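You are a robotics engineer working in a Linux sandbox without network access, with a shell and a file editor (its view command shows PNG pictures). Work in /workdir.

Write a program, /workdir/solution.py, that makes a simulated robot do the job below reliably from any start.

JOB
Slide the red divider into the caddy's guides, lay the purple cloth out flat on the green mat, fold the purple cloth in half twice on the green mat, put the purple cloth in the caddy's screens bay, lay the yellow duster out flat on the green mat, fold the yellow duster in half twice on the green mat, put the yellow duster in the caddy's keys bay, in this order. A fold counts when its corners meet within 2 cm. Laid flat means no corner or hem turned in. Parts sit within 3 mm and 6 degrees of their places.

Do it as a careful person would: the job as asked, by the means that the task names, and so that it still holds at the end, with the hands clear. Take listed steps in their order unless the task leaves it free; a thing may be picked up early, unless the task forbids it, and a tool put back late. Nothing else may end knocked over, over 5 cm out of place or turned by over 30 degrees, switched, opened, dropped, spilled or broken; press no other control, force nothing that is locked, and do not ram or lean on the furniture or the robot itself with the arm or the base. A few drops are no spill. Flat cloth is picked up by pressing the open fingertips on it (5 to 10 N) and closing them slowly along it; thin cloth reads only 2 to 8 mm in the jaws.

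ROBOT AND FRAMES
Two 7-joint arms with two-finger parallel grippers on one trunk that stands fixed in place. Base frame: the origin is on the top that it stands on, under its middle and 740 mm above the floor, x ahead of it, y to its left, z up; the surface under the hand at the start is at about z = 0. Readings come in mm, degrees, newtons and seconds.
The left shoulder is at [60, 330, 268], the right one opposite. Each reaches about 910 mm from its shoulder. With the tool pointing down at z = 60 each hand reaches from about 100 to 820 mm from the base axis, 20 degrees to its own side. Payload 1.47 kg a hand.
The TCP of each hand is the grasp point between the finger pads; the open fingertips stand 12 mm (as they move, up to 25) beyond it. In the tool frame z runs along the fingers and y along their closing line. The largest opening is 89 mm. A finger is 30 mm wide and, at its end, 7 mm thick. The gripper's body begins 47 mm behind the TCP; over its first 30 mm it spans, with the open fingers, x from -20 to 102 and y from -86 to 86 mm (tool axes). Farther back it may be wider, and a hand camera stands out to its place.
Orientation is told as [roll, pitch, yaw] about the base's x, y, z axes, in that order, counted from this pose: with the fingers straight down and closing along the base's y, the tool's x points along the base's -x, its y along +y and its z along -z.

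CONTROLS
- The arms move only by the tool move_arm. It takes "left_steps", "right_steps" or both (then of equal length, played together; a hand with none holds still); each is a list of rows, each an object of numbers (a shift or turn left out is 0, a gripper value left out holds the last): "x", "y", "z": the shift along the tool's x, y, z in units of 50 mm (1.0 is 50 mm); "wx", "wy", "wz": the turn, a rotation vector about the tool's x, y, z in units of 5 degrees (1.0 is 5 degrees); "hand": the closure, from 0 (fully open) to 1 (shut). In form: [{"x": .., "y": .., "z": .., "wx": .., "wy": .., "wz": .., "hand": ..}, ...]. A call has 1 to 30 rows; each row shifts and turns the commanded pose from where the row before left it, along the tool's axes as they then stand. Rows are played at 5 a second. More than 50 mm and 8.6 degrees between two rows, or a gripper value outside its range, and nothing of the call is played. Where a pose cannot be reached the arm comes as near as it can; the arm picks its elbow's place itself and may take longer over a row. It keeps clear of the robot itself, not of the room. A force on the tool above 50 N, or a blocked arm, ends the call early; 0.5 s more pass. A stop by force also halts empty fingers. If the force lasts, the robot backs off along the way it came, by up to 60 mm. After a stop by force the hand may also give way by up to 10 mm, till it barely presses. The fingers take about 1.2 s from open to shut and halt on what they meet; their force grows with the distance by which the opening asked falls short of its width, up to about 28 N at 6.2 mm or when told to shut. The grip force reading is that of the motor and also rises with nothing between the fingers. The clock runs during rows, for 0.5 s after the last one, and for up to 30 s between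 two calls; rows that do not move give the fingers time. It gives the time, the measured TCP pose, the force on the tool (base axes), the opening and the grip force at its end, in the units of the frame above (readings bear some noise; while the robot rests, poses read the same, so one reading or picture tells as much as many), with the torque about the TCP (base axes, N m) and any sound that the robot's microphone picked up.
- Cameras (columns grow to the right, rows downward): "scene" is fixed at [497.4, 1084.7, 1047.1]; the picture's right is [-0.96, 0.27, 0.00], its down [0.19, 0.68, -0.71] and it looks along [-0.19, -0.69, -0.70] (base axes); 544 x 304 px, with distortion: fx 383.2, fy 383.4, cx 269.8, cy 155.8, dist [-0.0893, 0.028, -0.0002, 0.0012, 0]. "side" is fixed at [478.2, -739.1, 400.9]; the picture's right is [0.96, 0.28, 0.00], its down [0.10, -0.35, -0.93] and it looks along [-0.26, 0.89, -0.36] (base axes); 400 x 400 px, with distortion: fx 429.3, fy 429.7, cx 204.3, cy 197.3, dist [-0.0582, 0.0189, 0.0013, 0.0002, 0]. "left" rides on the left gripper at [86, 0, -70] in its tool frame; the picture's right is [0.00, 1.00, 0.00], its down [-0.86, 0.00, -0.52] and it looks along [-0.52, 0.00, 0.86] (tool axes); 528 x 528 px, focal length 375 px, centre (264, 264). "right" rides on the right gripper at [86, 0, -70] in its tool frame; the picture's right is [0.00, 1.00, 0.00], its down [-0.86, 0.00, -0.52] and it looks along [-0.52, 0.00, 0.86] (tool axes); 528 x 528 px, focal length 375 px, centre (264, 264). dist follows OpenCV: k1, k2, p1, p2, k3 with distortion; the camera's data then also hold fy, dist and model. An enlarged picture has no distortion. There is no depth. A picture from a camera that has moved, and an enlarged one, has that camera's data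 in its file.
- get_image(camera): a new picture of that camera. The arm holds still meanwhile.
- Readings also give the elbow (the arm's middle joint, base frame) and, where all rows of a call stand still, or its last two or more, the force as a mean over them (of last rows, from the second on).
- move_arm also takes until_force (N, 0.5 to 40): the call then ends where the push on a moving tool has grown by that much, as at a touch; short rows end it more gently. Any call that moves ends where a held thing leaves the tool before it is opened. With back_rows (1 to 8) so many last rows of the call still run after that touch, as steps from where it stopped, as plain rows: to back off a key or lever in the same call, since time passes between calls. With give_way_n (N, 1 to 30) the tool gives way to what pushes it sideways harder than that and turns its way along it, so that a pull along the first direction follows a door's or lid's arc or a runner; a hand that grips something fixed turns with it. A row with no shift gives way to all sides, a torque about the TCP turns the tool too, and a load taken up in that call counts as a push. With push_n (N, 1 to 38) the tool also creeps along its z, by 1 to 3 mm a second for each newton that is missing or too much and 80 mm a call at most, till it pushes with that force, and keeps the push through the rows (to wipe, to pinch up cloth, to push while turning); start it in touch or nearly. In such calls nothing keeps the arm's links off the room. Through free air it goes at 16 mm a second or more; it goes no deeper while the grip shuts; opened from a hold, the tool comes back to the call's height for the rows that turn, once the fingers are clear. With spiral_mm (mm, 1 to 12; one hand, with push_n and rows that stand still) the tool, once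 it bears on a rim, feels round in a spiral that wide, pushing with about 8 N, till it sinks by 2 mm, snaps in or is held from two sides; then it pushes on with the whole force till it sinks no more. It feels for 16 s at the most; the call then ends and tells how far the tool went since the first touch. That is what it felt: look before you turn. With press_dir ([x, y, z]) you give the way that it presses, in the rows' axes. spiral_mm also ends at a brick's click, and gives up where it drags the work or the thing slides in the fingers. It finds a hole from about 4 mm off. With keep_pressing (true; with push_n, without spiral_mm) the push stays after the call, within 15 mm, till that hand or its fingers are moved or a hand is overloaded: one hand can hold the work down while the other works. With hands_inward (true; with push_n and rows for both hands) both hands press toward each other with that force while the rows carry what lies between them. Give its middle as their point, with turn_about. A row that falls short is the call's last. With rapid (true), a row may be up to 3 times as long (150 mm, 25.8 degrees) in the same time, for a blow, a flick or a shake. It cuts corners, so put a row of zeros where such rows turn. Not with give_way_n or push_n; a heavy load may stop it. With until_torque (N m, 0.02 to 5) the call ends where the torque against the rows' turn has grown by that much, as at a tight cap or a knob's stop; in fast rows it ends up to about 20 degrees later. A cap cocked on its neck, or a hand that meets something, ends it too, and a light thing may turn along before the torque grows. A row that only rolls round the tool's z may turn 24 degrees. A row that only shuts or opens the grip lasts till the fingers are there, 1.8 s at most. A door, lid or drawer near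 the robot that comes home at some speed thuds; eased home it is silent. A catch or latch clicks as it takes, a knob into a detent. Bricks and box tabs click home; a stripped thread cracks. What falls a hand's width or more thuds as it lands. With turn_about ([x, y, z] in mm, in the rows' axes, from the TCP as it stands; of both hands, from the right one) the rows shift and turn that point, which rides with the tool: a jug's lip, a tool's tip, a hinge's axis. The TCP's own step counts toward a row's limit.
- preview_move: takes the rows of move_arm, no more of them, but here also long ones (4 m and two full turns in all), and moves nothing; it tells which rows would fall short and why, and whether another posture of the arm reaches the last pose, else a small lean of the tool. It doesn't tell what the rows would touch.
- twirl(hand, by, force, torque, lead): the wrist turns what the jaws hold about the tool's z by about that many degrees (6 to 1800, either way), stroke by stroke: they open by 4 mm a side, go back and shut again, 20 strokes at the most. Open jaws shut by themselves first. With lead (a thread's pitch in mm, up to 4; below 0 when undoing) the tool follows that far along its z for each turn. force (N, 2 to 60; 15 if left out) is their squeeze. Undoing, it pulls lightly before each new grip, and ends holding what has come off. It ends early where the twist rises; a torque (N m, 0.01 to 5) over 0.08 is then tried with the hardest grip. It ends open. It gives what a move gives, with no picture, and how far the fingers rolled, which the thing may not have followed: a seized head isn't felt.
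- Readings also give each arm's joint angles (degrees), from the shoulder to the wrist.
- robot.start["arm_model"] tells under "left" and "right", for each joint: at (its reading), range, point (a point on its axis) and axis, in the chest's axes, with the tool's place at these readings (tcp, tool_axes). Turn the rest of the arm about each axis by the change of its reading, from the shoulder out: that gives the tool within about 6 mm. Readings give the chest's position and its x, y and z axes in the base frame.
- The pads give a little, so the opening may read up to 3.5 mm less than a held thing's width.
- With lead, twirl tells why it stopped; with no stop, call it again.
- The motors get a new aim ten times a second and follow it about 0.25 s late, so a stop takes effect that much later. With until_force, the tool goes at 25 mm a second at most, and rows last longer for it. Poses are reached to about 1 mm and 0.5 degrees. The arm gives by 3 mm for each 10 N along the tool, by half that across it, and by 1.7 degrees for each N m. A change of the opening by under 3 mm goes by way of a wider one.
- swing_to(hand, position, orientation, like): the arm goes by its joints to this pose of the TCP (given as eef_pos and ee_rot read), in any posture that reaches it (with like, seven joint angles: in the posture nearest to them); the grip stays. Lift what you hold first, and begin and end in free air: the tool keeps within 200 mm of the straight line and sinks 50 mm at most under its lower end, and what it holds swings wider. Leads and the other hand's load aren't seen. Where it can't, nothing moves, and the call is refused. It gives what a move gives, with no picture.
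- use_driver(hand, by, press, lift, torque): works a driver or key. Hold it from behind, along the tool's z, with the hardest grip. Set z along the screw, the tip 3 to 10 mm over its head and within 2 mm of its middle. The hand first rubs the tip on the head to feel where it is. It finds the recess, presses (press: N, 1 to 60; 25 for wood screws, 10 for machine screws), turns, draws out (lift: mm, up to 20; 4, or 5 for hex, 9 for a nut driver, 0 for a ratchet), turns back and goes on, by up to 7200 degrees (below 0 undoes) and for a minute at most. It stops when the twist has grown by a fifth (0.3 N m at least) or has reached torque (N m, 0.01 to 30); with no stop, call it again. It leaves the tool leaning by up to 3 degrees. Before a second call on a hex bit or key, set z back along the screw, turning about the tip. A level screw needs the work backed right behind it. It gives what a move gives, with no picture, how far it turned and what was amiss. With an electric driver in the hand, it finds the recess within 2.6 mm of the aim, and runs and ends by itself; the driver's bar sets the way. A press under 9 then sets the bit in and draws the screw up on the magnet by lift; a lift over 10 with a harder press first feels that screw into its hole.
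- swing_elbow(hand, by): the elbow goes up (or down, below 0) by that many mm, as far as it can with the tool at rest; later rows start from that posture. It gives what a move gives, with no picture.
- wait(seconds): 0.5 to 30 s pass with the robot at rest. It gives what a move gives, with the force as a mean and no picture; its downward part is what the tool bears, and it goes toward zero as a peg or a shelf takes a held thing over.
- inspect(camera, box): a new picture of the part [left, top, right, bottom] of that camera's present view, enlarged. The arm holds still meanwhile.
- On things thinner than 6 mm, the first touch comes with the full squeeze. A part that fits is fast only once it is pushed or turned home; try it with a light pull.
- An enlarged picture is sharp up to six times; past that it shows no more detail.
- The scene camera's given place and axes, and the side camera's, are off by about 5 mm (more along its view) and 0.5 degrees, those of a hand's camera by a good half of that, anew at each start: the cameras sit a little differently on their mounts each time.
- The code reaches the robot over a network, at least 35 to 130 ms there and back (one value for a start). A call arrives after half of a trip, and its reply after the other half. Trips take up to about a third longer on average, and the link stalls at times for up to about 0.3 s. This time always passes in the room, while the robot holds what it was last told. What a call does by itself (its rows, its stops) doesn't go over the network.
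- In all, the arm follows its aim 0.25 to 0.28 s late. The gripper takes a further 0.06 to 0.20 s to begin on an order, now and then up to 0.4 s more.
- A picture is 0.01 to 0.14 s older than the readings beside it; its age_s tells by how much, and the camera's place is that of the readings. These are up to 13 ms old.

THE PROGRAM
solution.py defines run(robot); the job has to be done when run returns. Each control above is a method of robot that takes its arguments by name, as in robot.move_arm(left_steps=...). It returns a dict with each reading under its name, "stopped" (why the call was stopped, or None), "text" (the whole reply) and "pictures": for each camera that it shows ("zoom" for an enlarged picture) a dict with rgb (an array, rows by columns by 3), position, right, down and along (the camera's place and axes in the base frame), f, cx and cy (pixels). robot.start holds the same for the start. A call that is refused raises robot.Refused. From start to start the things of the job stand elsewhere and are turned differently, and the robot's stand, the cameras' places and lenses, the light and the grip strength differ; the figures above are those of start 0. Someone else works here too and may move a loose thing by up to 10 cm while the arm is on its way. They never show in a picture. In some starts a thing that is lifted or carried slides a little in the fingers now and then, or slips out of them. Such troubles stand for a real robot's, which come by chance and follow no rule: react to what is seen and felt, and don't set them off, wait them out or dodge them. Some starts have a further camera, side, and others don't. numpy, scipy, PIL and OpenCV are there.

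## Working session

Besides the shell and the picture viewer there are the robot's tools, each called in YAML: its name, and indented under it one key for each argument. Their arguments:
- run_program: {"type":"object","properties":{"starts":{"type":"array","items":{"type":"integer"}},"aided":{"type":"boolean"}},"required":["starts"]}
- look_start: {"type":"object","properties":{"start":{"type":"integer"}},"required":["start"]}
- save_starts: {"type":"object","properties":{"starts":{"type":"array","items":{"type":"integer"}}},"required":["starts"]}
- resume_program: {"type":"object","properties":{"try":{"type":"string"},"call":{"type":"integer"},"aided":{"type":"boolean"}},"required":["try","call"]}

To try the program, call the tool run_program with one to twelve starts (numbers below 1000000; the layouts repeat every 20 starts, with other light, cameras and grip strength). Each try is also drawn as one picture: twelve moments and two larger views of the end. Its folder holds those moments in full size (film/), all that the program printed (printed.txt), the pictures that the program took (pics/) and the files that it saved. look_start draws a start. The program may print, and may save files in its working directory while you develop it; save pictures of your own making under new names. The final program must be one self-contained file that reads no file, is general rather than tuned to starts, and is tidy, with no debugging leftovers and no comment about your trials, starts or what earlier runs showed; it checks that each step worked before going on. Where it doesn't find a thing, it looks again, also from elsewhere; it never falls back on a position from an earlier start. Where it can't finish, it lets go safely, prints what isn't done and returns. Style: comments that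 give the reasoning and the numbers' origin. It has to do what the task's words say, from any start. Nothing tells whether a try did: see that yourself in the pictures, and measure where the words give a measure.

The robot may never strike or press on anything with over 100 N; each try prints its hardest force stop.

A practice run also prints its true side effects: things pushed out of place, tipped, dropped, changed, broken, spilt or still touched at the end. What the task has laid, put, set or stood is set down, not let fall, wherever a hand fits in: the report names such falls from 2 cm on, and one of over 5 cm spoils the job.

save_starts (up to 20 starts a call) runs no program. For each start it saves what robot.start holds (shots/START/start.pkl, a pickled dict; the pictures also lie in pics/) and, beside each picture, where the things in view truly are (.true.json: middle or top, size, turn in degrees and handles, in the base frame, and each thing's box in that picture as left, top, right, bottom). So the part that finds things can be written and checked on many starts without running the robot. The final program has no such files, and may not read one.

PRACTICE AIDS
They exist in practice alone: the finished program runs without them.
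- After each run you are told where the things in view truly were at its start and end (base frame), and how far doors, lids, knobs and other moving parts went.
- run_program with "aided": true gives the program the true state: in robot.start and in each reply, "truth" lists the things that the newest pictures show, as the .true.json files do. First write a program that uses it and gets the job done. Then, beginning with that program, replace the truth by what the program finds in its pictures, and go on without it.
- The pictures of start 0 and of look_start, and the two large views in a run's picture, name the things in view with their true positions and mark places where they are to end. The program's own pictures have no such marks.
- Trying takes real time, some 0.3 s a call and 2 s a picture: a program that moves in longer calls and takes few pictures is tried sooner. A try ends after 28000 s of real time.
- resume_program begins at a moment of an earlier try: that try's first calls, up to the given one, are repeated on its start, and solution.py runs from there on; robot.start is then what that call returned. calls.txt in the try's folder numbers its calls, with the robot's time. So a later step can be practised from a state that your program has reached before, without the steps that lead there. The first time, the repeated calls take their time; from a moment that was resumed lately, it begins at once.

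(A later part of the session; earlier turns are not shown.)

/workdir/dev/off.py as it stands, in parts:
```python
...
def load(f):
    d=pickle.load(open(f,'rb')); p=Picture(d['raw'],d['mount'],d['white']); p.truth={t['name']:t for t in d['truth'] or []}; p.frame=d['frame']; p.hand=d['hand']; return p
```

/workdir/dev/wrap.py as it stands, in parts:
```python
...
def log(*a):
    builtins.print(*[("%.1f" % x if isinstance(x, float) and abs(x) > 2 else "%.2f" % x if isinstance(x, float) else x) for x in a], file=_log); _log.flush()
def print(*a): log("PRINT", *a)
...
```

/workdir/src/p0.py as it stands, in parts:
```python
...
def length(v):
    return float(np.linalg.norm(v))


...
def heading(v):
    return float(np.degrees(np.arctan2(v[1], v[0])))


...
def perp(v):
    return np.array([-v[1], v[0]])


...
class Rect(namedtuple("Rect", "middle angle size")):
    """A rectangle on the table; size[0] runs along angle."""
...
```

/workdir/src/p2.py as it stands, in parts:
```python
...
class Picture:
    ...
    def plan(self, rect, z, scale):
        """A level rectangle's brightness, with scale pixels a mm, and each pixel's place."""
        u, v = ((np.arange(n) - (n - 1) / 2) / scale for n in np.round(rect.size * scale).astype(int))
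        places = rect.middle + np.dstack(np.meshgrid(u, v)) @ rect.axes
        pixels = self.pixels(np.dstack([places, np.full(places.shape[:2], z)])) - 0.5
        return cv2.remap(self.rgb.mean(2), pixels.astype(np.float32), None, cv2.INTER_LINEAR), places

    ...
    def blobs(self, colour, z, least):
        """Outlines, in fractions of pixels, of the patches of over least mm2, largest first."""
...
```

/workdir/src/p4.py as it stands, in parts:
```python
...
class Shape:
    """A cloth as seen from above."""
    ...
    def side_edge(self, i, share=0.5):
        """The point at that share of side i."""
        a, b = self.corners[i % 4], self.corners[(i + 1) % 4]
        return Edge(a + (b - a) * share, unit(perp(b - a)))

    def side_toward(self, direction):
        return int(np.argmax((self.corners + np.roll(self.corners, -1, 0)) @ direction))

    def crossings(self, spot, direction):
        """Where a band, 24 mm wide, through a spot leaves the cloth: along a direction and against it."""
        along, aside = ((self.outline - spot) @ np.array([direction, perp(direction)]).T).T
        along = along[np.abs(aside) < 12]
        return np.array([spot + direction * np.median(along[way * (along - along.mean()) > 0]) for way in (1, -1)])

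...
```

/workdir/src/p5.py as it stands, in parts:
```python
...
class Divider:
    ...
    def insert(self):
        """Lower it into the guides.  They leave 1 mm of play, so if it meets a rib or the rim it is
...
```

View /workdir/tmp/m.png

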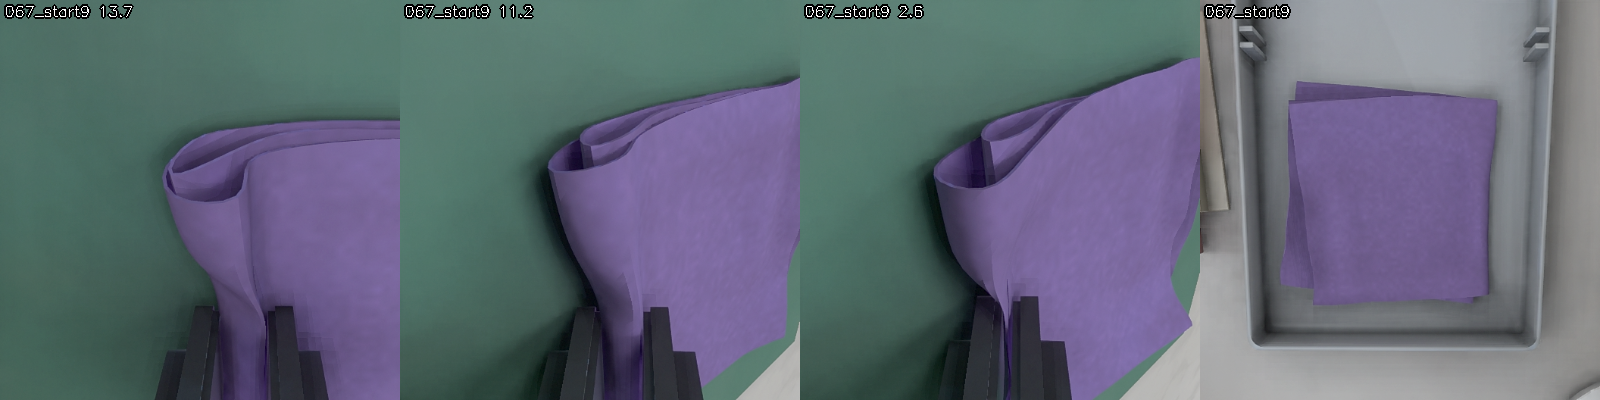

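```bash
cd /workdir && sed -n 60,111p src/p0.py; cat > dev/f1d.py <<'EOF'
import sys; sys.path.insert(0,'/workdir/dev')
from stages import *
rows=[]
for run in sys.argv[1:]:
  for d in sorted(glob.glob('/workdir/runs/%s_*'%run),key=lambda d:int(d.split('start')[1])):
    c=None;o=None
    for l in open(d+'/log.txt'):
        if 'TRUTH' in l and '[[' in l: c=np.array(eval(re.search(r"\[\[.*\]\]",l).group(0)))
        m=re.match(r"SHAPE (k\d+) cover",l)
        if m: k=m.group(1)
        if l.startswith('GRIP1'): m=c.mean(0); o=[int(np.argmax((c-m)[:,:2]@v)) for v in ((-1,1),(1,1),(-1,-1),(1,-1))]
        if l.startswith('FOLD1') and o:
            p=load(d+'/'+k+'.pkl')
            sh=max([Shape(p,b[0],6) for col in ('yellow','purple') for b in [p.blobs(col,6,4000)] if b],key=lambda s:s.cover)
            if sh.cover>0.7: continue
            far=sh.side_edge(sh.side_toward(np.array([1,0]))); out=''
            mid=sh.crossings(far.place+40*far.inward,perp(far.inward)).mean(0)
            for s,t in ((1,c[o][0]-c[o][1]),(-1,c[o][2]-c[o][3])):
                hem,fold=sh.crossings(mid-s*94*perp(far.inward),far.inward); L=length(hem-fold)
                im,_=p.plan(Rect(hem-35*far.inward,heading(-far.inward),np.array([64,36])),6,2)
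                best=0,0
                prof=np.log(im.mean(0)); st=-gaussian_filter1d(prof,3,order=3)*3**3*2.5*100
                st2=(prof[8:]-prof[:-8])*100
                out+=' | true %4d,%3d  2a %5.1f step %4.1f at %2d  plain %4.1f at %2d'%(t[0],t[1],2*(L-126),st[6:].max(),st[6:].argmax()/2+6,st2[2:].max(),st2[2:].argmax()/2+6)
            print(run,'%2s'%d.split('start')[1],out)
EOF
python3 dev/f1d.py 062 063 064
```

```text
    return np.array([np.cos(np.radians(angle)), np.sin(np.radians(angle))])


def perp(v):
    return np.array([-v[1], v[0]])


def at(xy, z):
    return np.array([xy[0], xy[1], z], float)


def nearest(angle, to, period=360.0):
    """The equivalent of an angle that lies nearest to another one."""
    return to + (angle - to + period / 2) % period - period / 2


def turned(vector):
    """The matrix of a rotation vector."""
    return Rotation.from_rotvec(vector, degrees=True).as_matrix()


def area(outline):
    return cv2.contourArea(outline.astype(np.float32))


class Rect(namedtuple("Rect", "middle angle size")):
    """A rectangle on the table; size[0] runs along angle."""

    @classmethod
    def around(cls, points):
        middle, size, angle = cv2.minAreaRect(np.asarray(points, np.float32))
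        if size[0] < size[1]:
            size, angle = size[::-1], angle + 90
        return cls(np.array(middle), angle, np.array(size))

    @property
    def axes(self):
        return np.array([toward(self.angle), toward(self.angle + 90)])

    @property
    def corners(self):
        return self.middle + np.array([[1, 1], [-1, 1], [-1, -1], [1, -1]]) * self.size / 2 @ self.axes

    def outside(self, points):
        """How far points lie outside the rectangle (negative: inside)."""
        return (np.abs((points - self.middle) @ self.axes.T) - self.size / 2).max(-1)


# The table in front of the robot, as far as the hands reach; things beyond it are not the job's.
WORKPLACE = Rect(np.array([370.0, 60.0]), 0.0, np.array([620.0, 1280.0]))


062  0  | true    0,  5  2a   3.3 step  2.1 at 16  plain  3.3 at 10 | true   -3, -3  2a   5.7 step  1.8 at  9  plain  3.0 at 32
062  2  | true    2,  8  2a   3.8 step  1.5 at 11  plain  2.3 at 10 | true    1,  5  2a  -5.0 step  1.6 at 10  plain  2.0 at 34
062  4  | true   -1,  0  2a   2.5 step  1.6 at 65  plain  2.6 at 19 | true    0, -5  2a   1.5 step  1.5 at 32  plain  1.4 at  9
062  5  | true   29, 25  2a  27.6 step  9.3 at 25  plain 11.5 at 25 | true  -14, 14  2a   2.3 step  3.0 at  9  plain  4.3 at 25
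062  6  | true   -1, -5  2a   1.1 step  1.6 at 56  plain  2.4 at 11 | true   14, -5  2a   6.5 step 17.6 at 16  plain 22.5 at 16
062  7  | true   -1,  1  2a   3.2 step  1.7 at 10  plain  2.8 at 10 | true   -1,  1  2a   3.8 step  1.8 at  8  plain  2.0 at  8
063  0  | true   27, 22  2a  31.0 step 12.4 at 26  plain 13.8 at 25 | true   -1, 15  2a   1.7 step  6.8 at  6  plain 14.9 at  6
063  1  | true   24, 27  2a  26.4 step  9.8 at 23  plain 11.1 at 24 | true   -2, 17  2a   3.2 step 21.6 at  6  plain 31.4 at  6
063  2  | true   28, 27  2a  22.6 step 13.0 at 26  plain 15.9 at 26 | true    3, 16  2a  -8.4 step  2.5 at 14  plain  2.9 at 14
063  3  | true   -1,  7  2a   2.7 step  1.4 at 62  plain  2.4 at 10 | true    4,  5  2a  -4.8 step  1.9 at  9  plain  2.9 at 10
063  5  | true    3,  6  2a   5.2 step  1.8 at 56  plain  2.0 at 11 | true    2,  3  2a   2.4 step  3.4 at 10  plain  5.0 at 10
063  6  | true   29, 20  2a  29.3 step 10.2 at 24  plain 12.8 at 24 | true   -7, 15  2a   1.9 step  2.8 at 10  plain  4.7 at 10
063  7  | true   -1,  2  2a   4.1 step  1.4 at 11  plain  1.4 at 21 | true   -8,  6  2a  -9.2 step  1.7 at 13  plain  7.5 at 13
063  8  | true   11,  9  2a  -2.3 step  6.0 at  9  plain  8.7 at 10 | true    1,  7  2a  -2.4 step  2.6 at  9  plain  5.8 at  9
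063  9  | true   -2,  0  2a   2.9 step  1.2 at 58  plain  2.2 at 28 | true   -1,  3  2a   2.6 step  2.1 at  8  plain  6.9 at  8
063 11  | true   -1, -1  2a   2.1 step  1.6 at 10  plain  2.2 at 49 | true    1,  1  2a   3.6 step  1.5 at 40  plain  3.8 at  9
064  0  | true   25, 26  2a  26.7 step 21.4 at 23  plain 24.6 at 24 | true   -2, 13  2a   7.1 step  9.9 at  6  plain 12.3 at  6
064  0  | true    2, -7  2a  -9.7 step  1.6 at 55  plain  2.8 at 10 | true    0,  0  2a   5.7 step  2.8 at 11  plain  2.6 at 11
064  1  | true  -26, -7  2a  28.9 step  1.8 at 56  plain  2.1 at 23 | true   -2, -8  2a   6.4 step  2.6 at  9  plain  1.6 at 29
064  1  | true   -3, -4  2a -15.3 step  1.8 at 23  plain  3.2 at 23 | true    0,  0  2a  -0.3 step  3.1 at  8  plain  2.4 at 31
064  2  | true   -2,-13  2a   4.6 step  1.7 at 57  plain  3.2 at 12 | true   26,-15  2a  22.0 step  7.6 at 23  plain 10.8 at 23
064  2  | true    1, -1  2a   3.3 step  1.6 at 61  plain  3.5 at 11 | true    0, -1  2a  -2.8 step  1.5 at 10  plain  2.0 at 33
064  3  | true    4, 33  2a   4.3 step  1.3 at 49  plain  2.6 at 27 | true  -44, 31  2a  27.8 step  2.0 at  9  plain  4.6 at 15
064  3  | true   -2,  0  2a   2.5 step  1.7 at 60  plain  2.5 at 21 | true   -2,  2  2a  -1.5 step  1.8 at  7  plain  5.1 at  7
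064  4  | true   27, 23  2a  27.6 step 14.2 at 24  plain 17.7 at 24 | true    5, 16  2a   4.8 step  3.4 at  6  plain  6.3 at  6
064  4  | true    2, -4  2a  -9.2 step  1.5 at 56  plain  2.0 at 11 | true    4,  3  2a   4.0 step  1.5 at  9  plain  1.6 at  8
064  5  | true  -26, -5  2a  23.9 step  1.5 at 54  plain  2.7 at 10 | true    3,-12  2a   2.2 step  2.7 at  9  plain  4.5 at  9
064  5  | true   -7, -5  2a -11.0 step  1.7 at 53  plain  3.0 at 10 | true    2, -3  2a   2.7 step  2.6 at  8  plain  3.0 at  8
064  6  | true    0,-19  2a   1.6 step  7.0 at  6  plain 14.3 at  6 | true   42,-18  2a  23.1 step  6.8 at  8  plain 31.1 at  8
064  6  | true    1,-11  2a   1.6 step  8.2 at  6  plain 19.3 at  6 | true   27,-12  2a  10.8 step 12.2 at 26  plain 28.1 at  7
064  6  | true    2, -1  2a   1.3 step  1.5 at 13  plain  1.9 at 35 | true    3,  0  2a  -8.1 step 50.5 at  7  plain 68.7 at  7
064  7  | true   -1, 17  2a  -3.6 step  1.7 at 11  plain  2.4 at 33 | true  -28, 15  2a  25.2 step  1.4 at 62  plain  3.1 at 62
064  7  | true   -1,  0  2a  -4.0 step  1.5 at 11  plain  2.3 at 34 | true   -3,  3  2a   3.6 step  1.9 at  8  plain  3.9 at  8
064  8  | true   29, 14  2a  25.6 step 11.4 at 24  plain 21.0 at 24 | true   -6, 15  2a   3.5 step  1.5 at 42  plain  3.5 at 49
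064  8  | true    2,  0  2a   1.0 step  1.8 at 60  plain  2.5 at 23 | true    3,  3  2a   3.9 step  1.5 at 43  plain  9.1 at  6
064  9  | true  -27, -8  2a   4.2 step  1.3 at 21  plain  2.3 at 21 | true    5, -9  2a   4.9 step  1.6 at  8  plain  4.1 at  8
064  9  | true   -2,  1  2a  -3.5 step  1.1 at 10  plain  1.7 at 21 | true    0,  1  2a   1.5 step  2.0 at  8  plain  4.8 at  9
064 10  | true    0,-10  2a   2.2 step  1.4 at 59  plain  1.4 at 51 | true   20,-11  2a  14.5 step  5.2 at  8  plain 21.9 at  8
064 10  | true    1, -2  2a   2.8 step  1.4 at 59  plain  1.1 at 20 | true    5, -1  2a  -1.3 step 24.0 at  7  plain 37.8 at  7
064 11  | true    1, 16  2a   5.2 step  1.7 at 11  plain  2.6 at 22 | true  -30, 16  2a  23.6 step  1.8 at 39  plain  4.2 at  8
064 11  | true   -1,  1  2a   0.1 step  1.5 at 58  plain  2.2 at 20 | true   -1,  2  2a   0.3 step  2.0 at  9  plain  8.0 at 10
```

```bash
cd /workdir && ls src dev && wc -l src/* && cat src/p0*.py src/p1*.py
```

```text
dev:
at.py
b5.py
b6.py
b7.py
b8.py
b9.py
base.py
build.sh
cj.py
clamp.py
corners.py
cr.py
cs.py
d1.py
d2.py
d3.py
d4.py
d5.py
d6.py
dr.py
e1.py
e2.py
e3.py
e4.py
e5.py
e6.py
e7.py
e8.py
ed.py
f1.py
f1b.py
f1c.py
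f1d.py
f2.py
h1.py
h2.py
injaw.py
jaws.py
kp.py
l.py
last.sh
lint.py
ly.py
ly2.py
mkres.sh
mont.py
off.py
pc.py
pics.py
q.py
rel.py
res.py
rl.py
rs.py
sb.py
sh.py
show.sh
st.py
stages.py
sum.py
t.sh
takes.py
tk.py
uh.py
unf.py
view.py
wrap.py

src:
p0.py
p1.py
p2.py
p3.py
p4.py
p5.py
p6.py
p7.py
  111 src/p0.py
  126 src/p1.py
  148 src/p2.py
   84 src/p3.py
  117 src/p4.py
  264 src/p5.py
  507 src/p6.py
   17 src/p7.py
 1374 total
"""Fit the divider into the caddy, then spread, fold and stow both cloths.

Everything is found with the two hand cameras, which are first calibrated on
the edges of the mat.  Each step is checked by touch or by sight and is done
again if it has not worked.  Lengths are in mm, angles in degrees, forces in N.
"""
import itertools
from collections import namedtuple

import cv2
import numpy as np
from scipy.ndimage import gaussian_filter1d, maximum_filter1d
from scipy.optimize import least_squares
from scipy.spatial import cKDTree
from scipy.spatial.transform import Rotation

# The robot, from its description.
HANDS = ("left", "right")
OTHER = {"left": "right", "right": "left"}
SIDE = {"left": 1.0, "right": -1.0}
SHOULDER = {hand: np.array([60.0, 330.0 * SIDE[hand]]) for hand in HANDS}
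TOOL_DOWN = np.diag([-1.0, 1.0, -1.0])
CAMERA_IN_TOOL = np.array([86.0, 0.0, -70.0])
WIDE_OPEN = 89.0
FINGERTIP = 25.0  # beyond the TCP, with the fingers less than half open
NEAREST_REACH = 198.0  # nearer to the shoulder, an upright hand meets its own arm

# The things of the job, measured in hand camera pictures.
MAT_TOP = 2.0
CADDY_SIZE = np.array([360.0, 180.0])
CADDY_FLOOR, CADDY_RIM, GUIDE_TOP = 4.0, 45.0, 43.0
GUIDE_SPAN = 164.5  # between the middles of the two pairs of ribs
# The divider as two boxes (middle, size) about the middle of its lower edge.
DIVIDER_PLATE = np.array([[0, 0, 20.0], [171.0, 3.5, 40.0]])
DIVIDER_TAB = np.array([[0, 0, 49.0], [59.0, 11.5, 16.0]])
STAND_SIZE = np.array([120.0, 44.0])
CLOTH_SIDE = 252.0
CLOTH_LAYER = 1.5


class Unfinished(Exception):
    """A step cannot be completed; the message says why."""


# ------------------------------------------------------------------ geometry

def length(v):
    return float(np.linalg.norm(v))


def unit(v):
    return np.asarray(v, float) / (length(v) + 1e-12)


def heading(v):
    return float(np.degrees(np.arctan2(v[1], v[0])))


def toward(angle):
    return np.array([np.cos(np.radians(angle)), np.sin(np.radians(angle))])


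def perp(v):
    return np.array([-v[1], v[0]])


def at(xy, z):
    return np.array([xy[0], xy[1], z], float)


def nearest(angle, to, period=360.0):
    """The equivalent of an angle that lies nearest to another one."""
    return to + (angle - to + period / 2) % period - period / 2


def turned(vector):
    """The matrix of a rotation vector."""
    return Rotation.from_rotvec(vector, degrees=True).as_matrix()


def area(outline):
    return cv2.contourArea(outline.astype(np.float32))


class Rect(namedtuple("Rect", "middle angle size")):
    """A rectangle on the table; size[0] runs along angle."""

    @classmethod
    def around(cls, points):
        middle, size, angle = cv2.minAreaRect(np.asarray(points, np.float32))
        if size[0] < size[1]:
            size, angle = size[::-1], angle + 90
        return cls(np.array(middle), angle, np.array(size))

    @property
    def axes(self):
        return np.array([toward(self.angle), toward(self.angle + 90)])

    @property
    def corners(self):
        return self.middle + np.array([[1, 1], [-1, 1], [-1, -1], [1, -1]]) * self.size / 2 @ self.axes

    def outside(self, points):
        """How far points lie outside the rectangle (negative: inside)."""
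        return (np.abs((points - self.middle) @ self.axes.T) - self.size / 2).max(-1)


# The table in front of the robot, as far as the hands reach; things beyond it are not the job's.
WORKPLACE = Rect(np.array([370.0, 60.0]), 0.0, np.array([620.0, 1280.0]))


# ---------------------------------------------------------------------- arms

# A waypoint of one hand; what is left out stays as it was.  lean is the way
# (x, y) that the wrist stands off the TCP, with the angle as its length.
Way = namedtuple("Way", "place yaw lean gap z rows", defaults=(None,) * 5 + (1,))
UPRIGHT = (0.0, 0.0)


def tool_axes(yaw, lean):
    return turned([-lean[1], lean[0], 0]) @ turned([0, 0, yaw]) @ TOOL_DOWN


def yaw_and_lean(axes):
    up = -axes[:, 2]
    lean = unit(up[:2]) * np.degrees(np.arccos(np.clip(up[2], -1, 1)))
    return heading(-(turned([lean[1], -lean[0], 0]) @ axes)[:, 0]), lean


def easy_yaw(hand, place):
    """The yaw at which the wrist is in the middle of its 350 degrees of travel."""
    return heading(np.asarray(place)[:2] - SHOULDER[hand]) - 180


class Arms:
    """Moves the hands through waypoints given in the base frame."""

    def __init__(self, robot):
        self.robot = robot
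        self.reply = robot.start
        self.aim = {hand: self.measured(hand) for hand in HANDS}

    def frame(self, hand):
        """The measured place and axes of the tool."""
        turn = Rotation.from_euler("xyz", self.reply[hand + "_ee_rot"], degrees=True)
        return np.array(self.reply[hand + "_eef_pos"], float), turn.as_matrix() @ TOOL_DOWN

    def measured(self, hand):
        place, axes = self.frame(hand)
        yaw, lean = yaw_and_lean(axes)
        return np.array([*place, nearest(yaw, easy_yaw(hand, place)), *lean])

    def place(self, hand):
        return self.aim[hand][:3].copy()

    def yaw(self, hand):
        return self.aim[hand][3]

    def gap(self, hand):
        return self.reply[hand + "_opening"]

    def force(self, hand):
        return np.array(self.reply[hand + "_contact_force"])

    def rows(self, paths, step, turn):
        """Cut the hands' paths into rows of at most that step and turn."""
        paths = {hand: [path] if isinstance(path, Way) else path for hand, path in paths.items()}
        now = {hand: self.aim[hand].copy() for hand in paths}
        rows = {hand: [] for hand in paths}
        for ways in itertools.zip_longest(*paths.values(), fillvalue=Way()):
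            goals, count = [], 1
            for hand, way in zip(paths, ways):
                goal = now[hand].copy()
                for first, value in ((0, way.place), (2, way.z), (3, way.yaw), (4, way.lean)):
                    if value is not None:
                        goal[first:first + np.size(value)] = value
                change = goal - now[hand]
                count = int(np.ceil(max(count, way.rows, length(change[:3]) / step, length(change[3:]) / turn)))
                goals.append(goal)
            for hand, way, goal in zip(paths, ways, goals):
                poses = np.linspace(now[hand], goal, count + 1)
                for a, b in zip(poses, poses[1:]):
                    axes = tool_axes(a[3], a[4:])
                    shift = axes.T @ (b - a)[:3]
                    spin = Rotation.from_matrix(axes.T @ tool_axes(b[3], b[4:])).as_rotvec(degrees=True)
                    row = dict(zip(("x", "y", "z", "wx", "wy", "wz"), map(float, [*shift / 50, *spin / 5])))
                    if way.gap is not None:
                        row["hand"] = float(np.clip(1 - way.gap / WIDE_OPEN, 0, 1))
                    rows[hand].append(row)
                now[hand] = goal
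        return rows, now

    def can(self, paths):
        """Whether the arms reach all these waypoints."""
        rows, _ = self.rows(paths, 400, 60)
        try:
            reply = self.robot.preview_move(**{hand + "_steps": r[:30] for hand, r in rows.items()})
        except self.robot.Refused:
            return False
        if "fall short" in reply["text"]: log("   preview", len(next(iter(rows.values()))), reply["text"][:250].replace("\n", " | "))  # DEV
        return "fall short" not in reply["text"]

    def go(self, paths, step=45.0, turn=8.0, rest=0, **options):
        """Follow the paths, then stand for rest rows.  False if they were cut short."""
        rows, goals = self.rows(paths, step, turn)
        rows = {hand: r + [{"x": 0.0}] * rest for hand, r in rows.items()}
        for first in range(0, max(map(len, rows.values())), 30):
            steps = {hand + "_steps": r[first:first + 30] for hand, r in rows.items()}
            self.reply = self.robot.move_arm(**steps, **options)
            log_move(self, steps, goals, options)  # DEV
            if self.reply["stopped"]:
                break
        arrived = not self.reply["stopped"]
        for hand, goal in goals.items():
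            # Rows go on from the last aim, unless the arm did not get there.
            seen = self.measured(hand)
            if "push_n" in options:
                goal[2] = seen[2]
            lack = length(seen[:3] - goal[:3]) - 0.3 * length(self.force(hand))  # it gives 3 mm for 10 N
            if self.reply["stopped"] or lack > 8:
                goal, arrived = seen, False
            elif rest and lack > 1.5:
                goal[:3] = seen[:3]
            self.aim[hand] = goal
        return arrived

    def settle(self, hand, spot, yaw):
        """Stand a hand upright over a spot more exactly than one move does (1 mm, 0.5
        degrees), by adding to its aim what it is seen to lack."""
        for _ in range(3):
            seen = self.measured(hand)
            if length(seen[:2] - spot) < 0.45 and length(seen[3:] - (yaw, 0, 0)) < 0.3:
                return
            self.aim[hand] = seen
            self.go({hand: Way(spot, yaw, UPRIGHT)}, step=10, rest=1)
```

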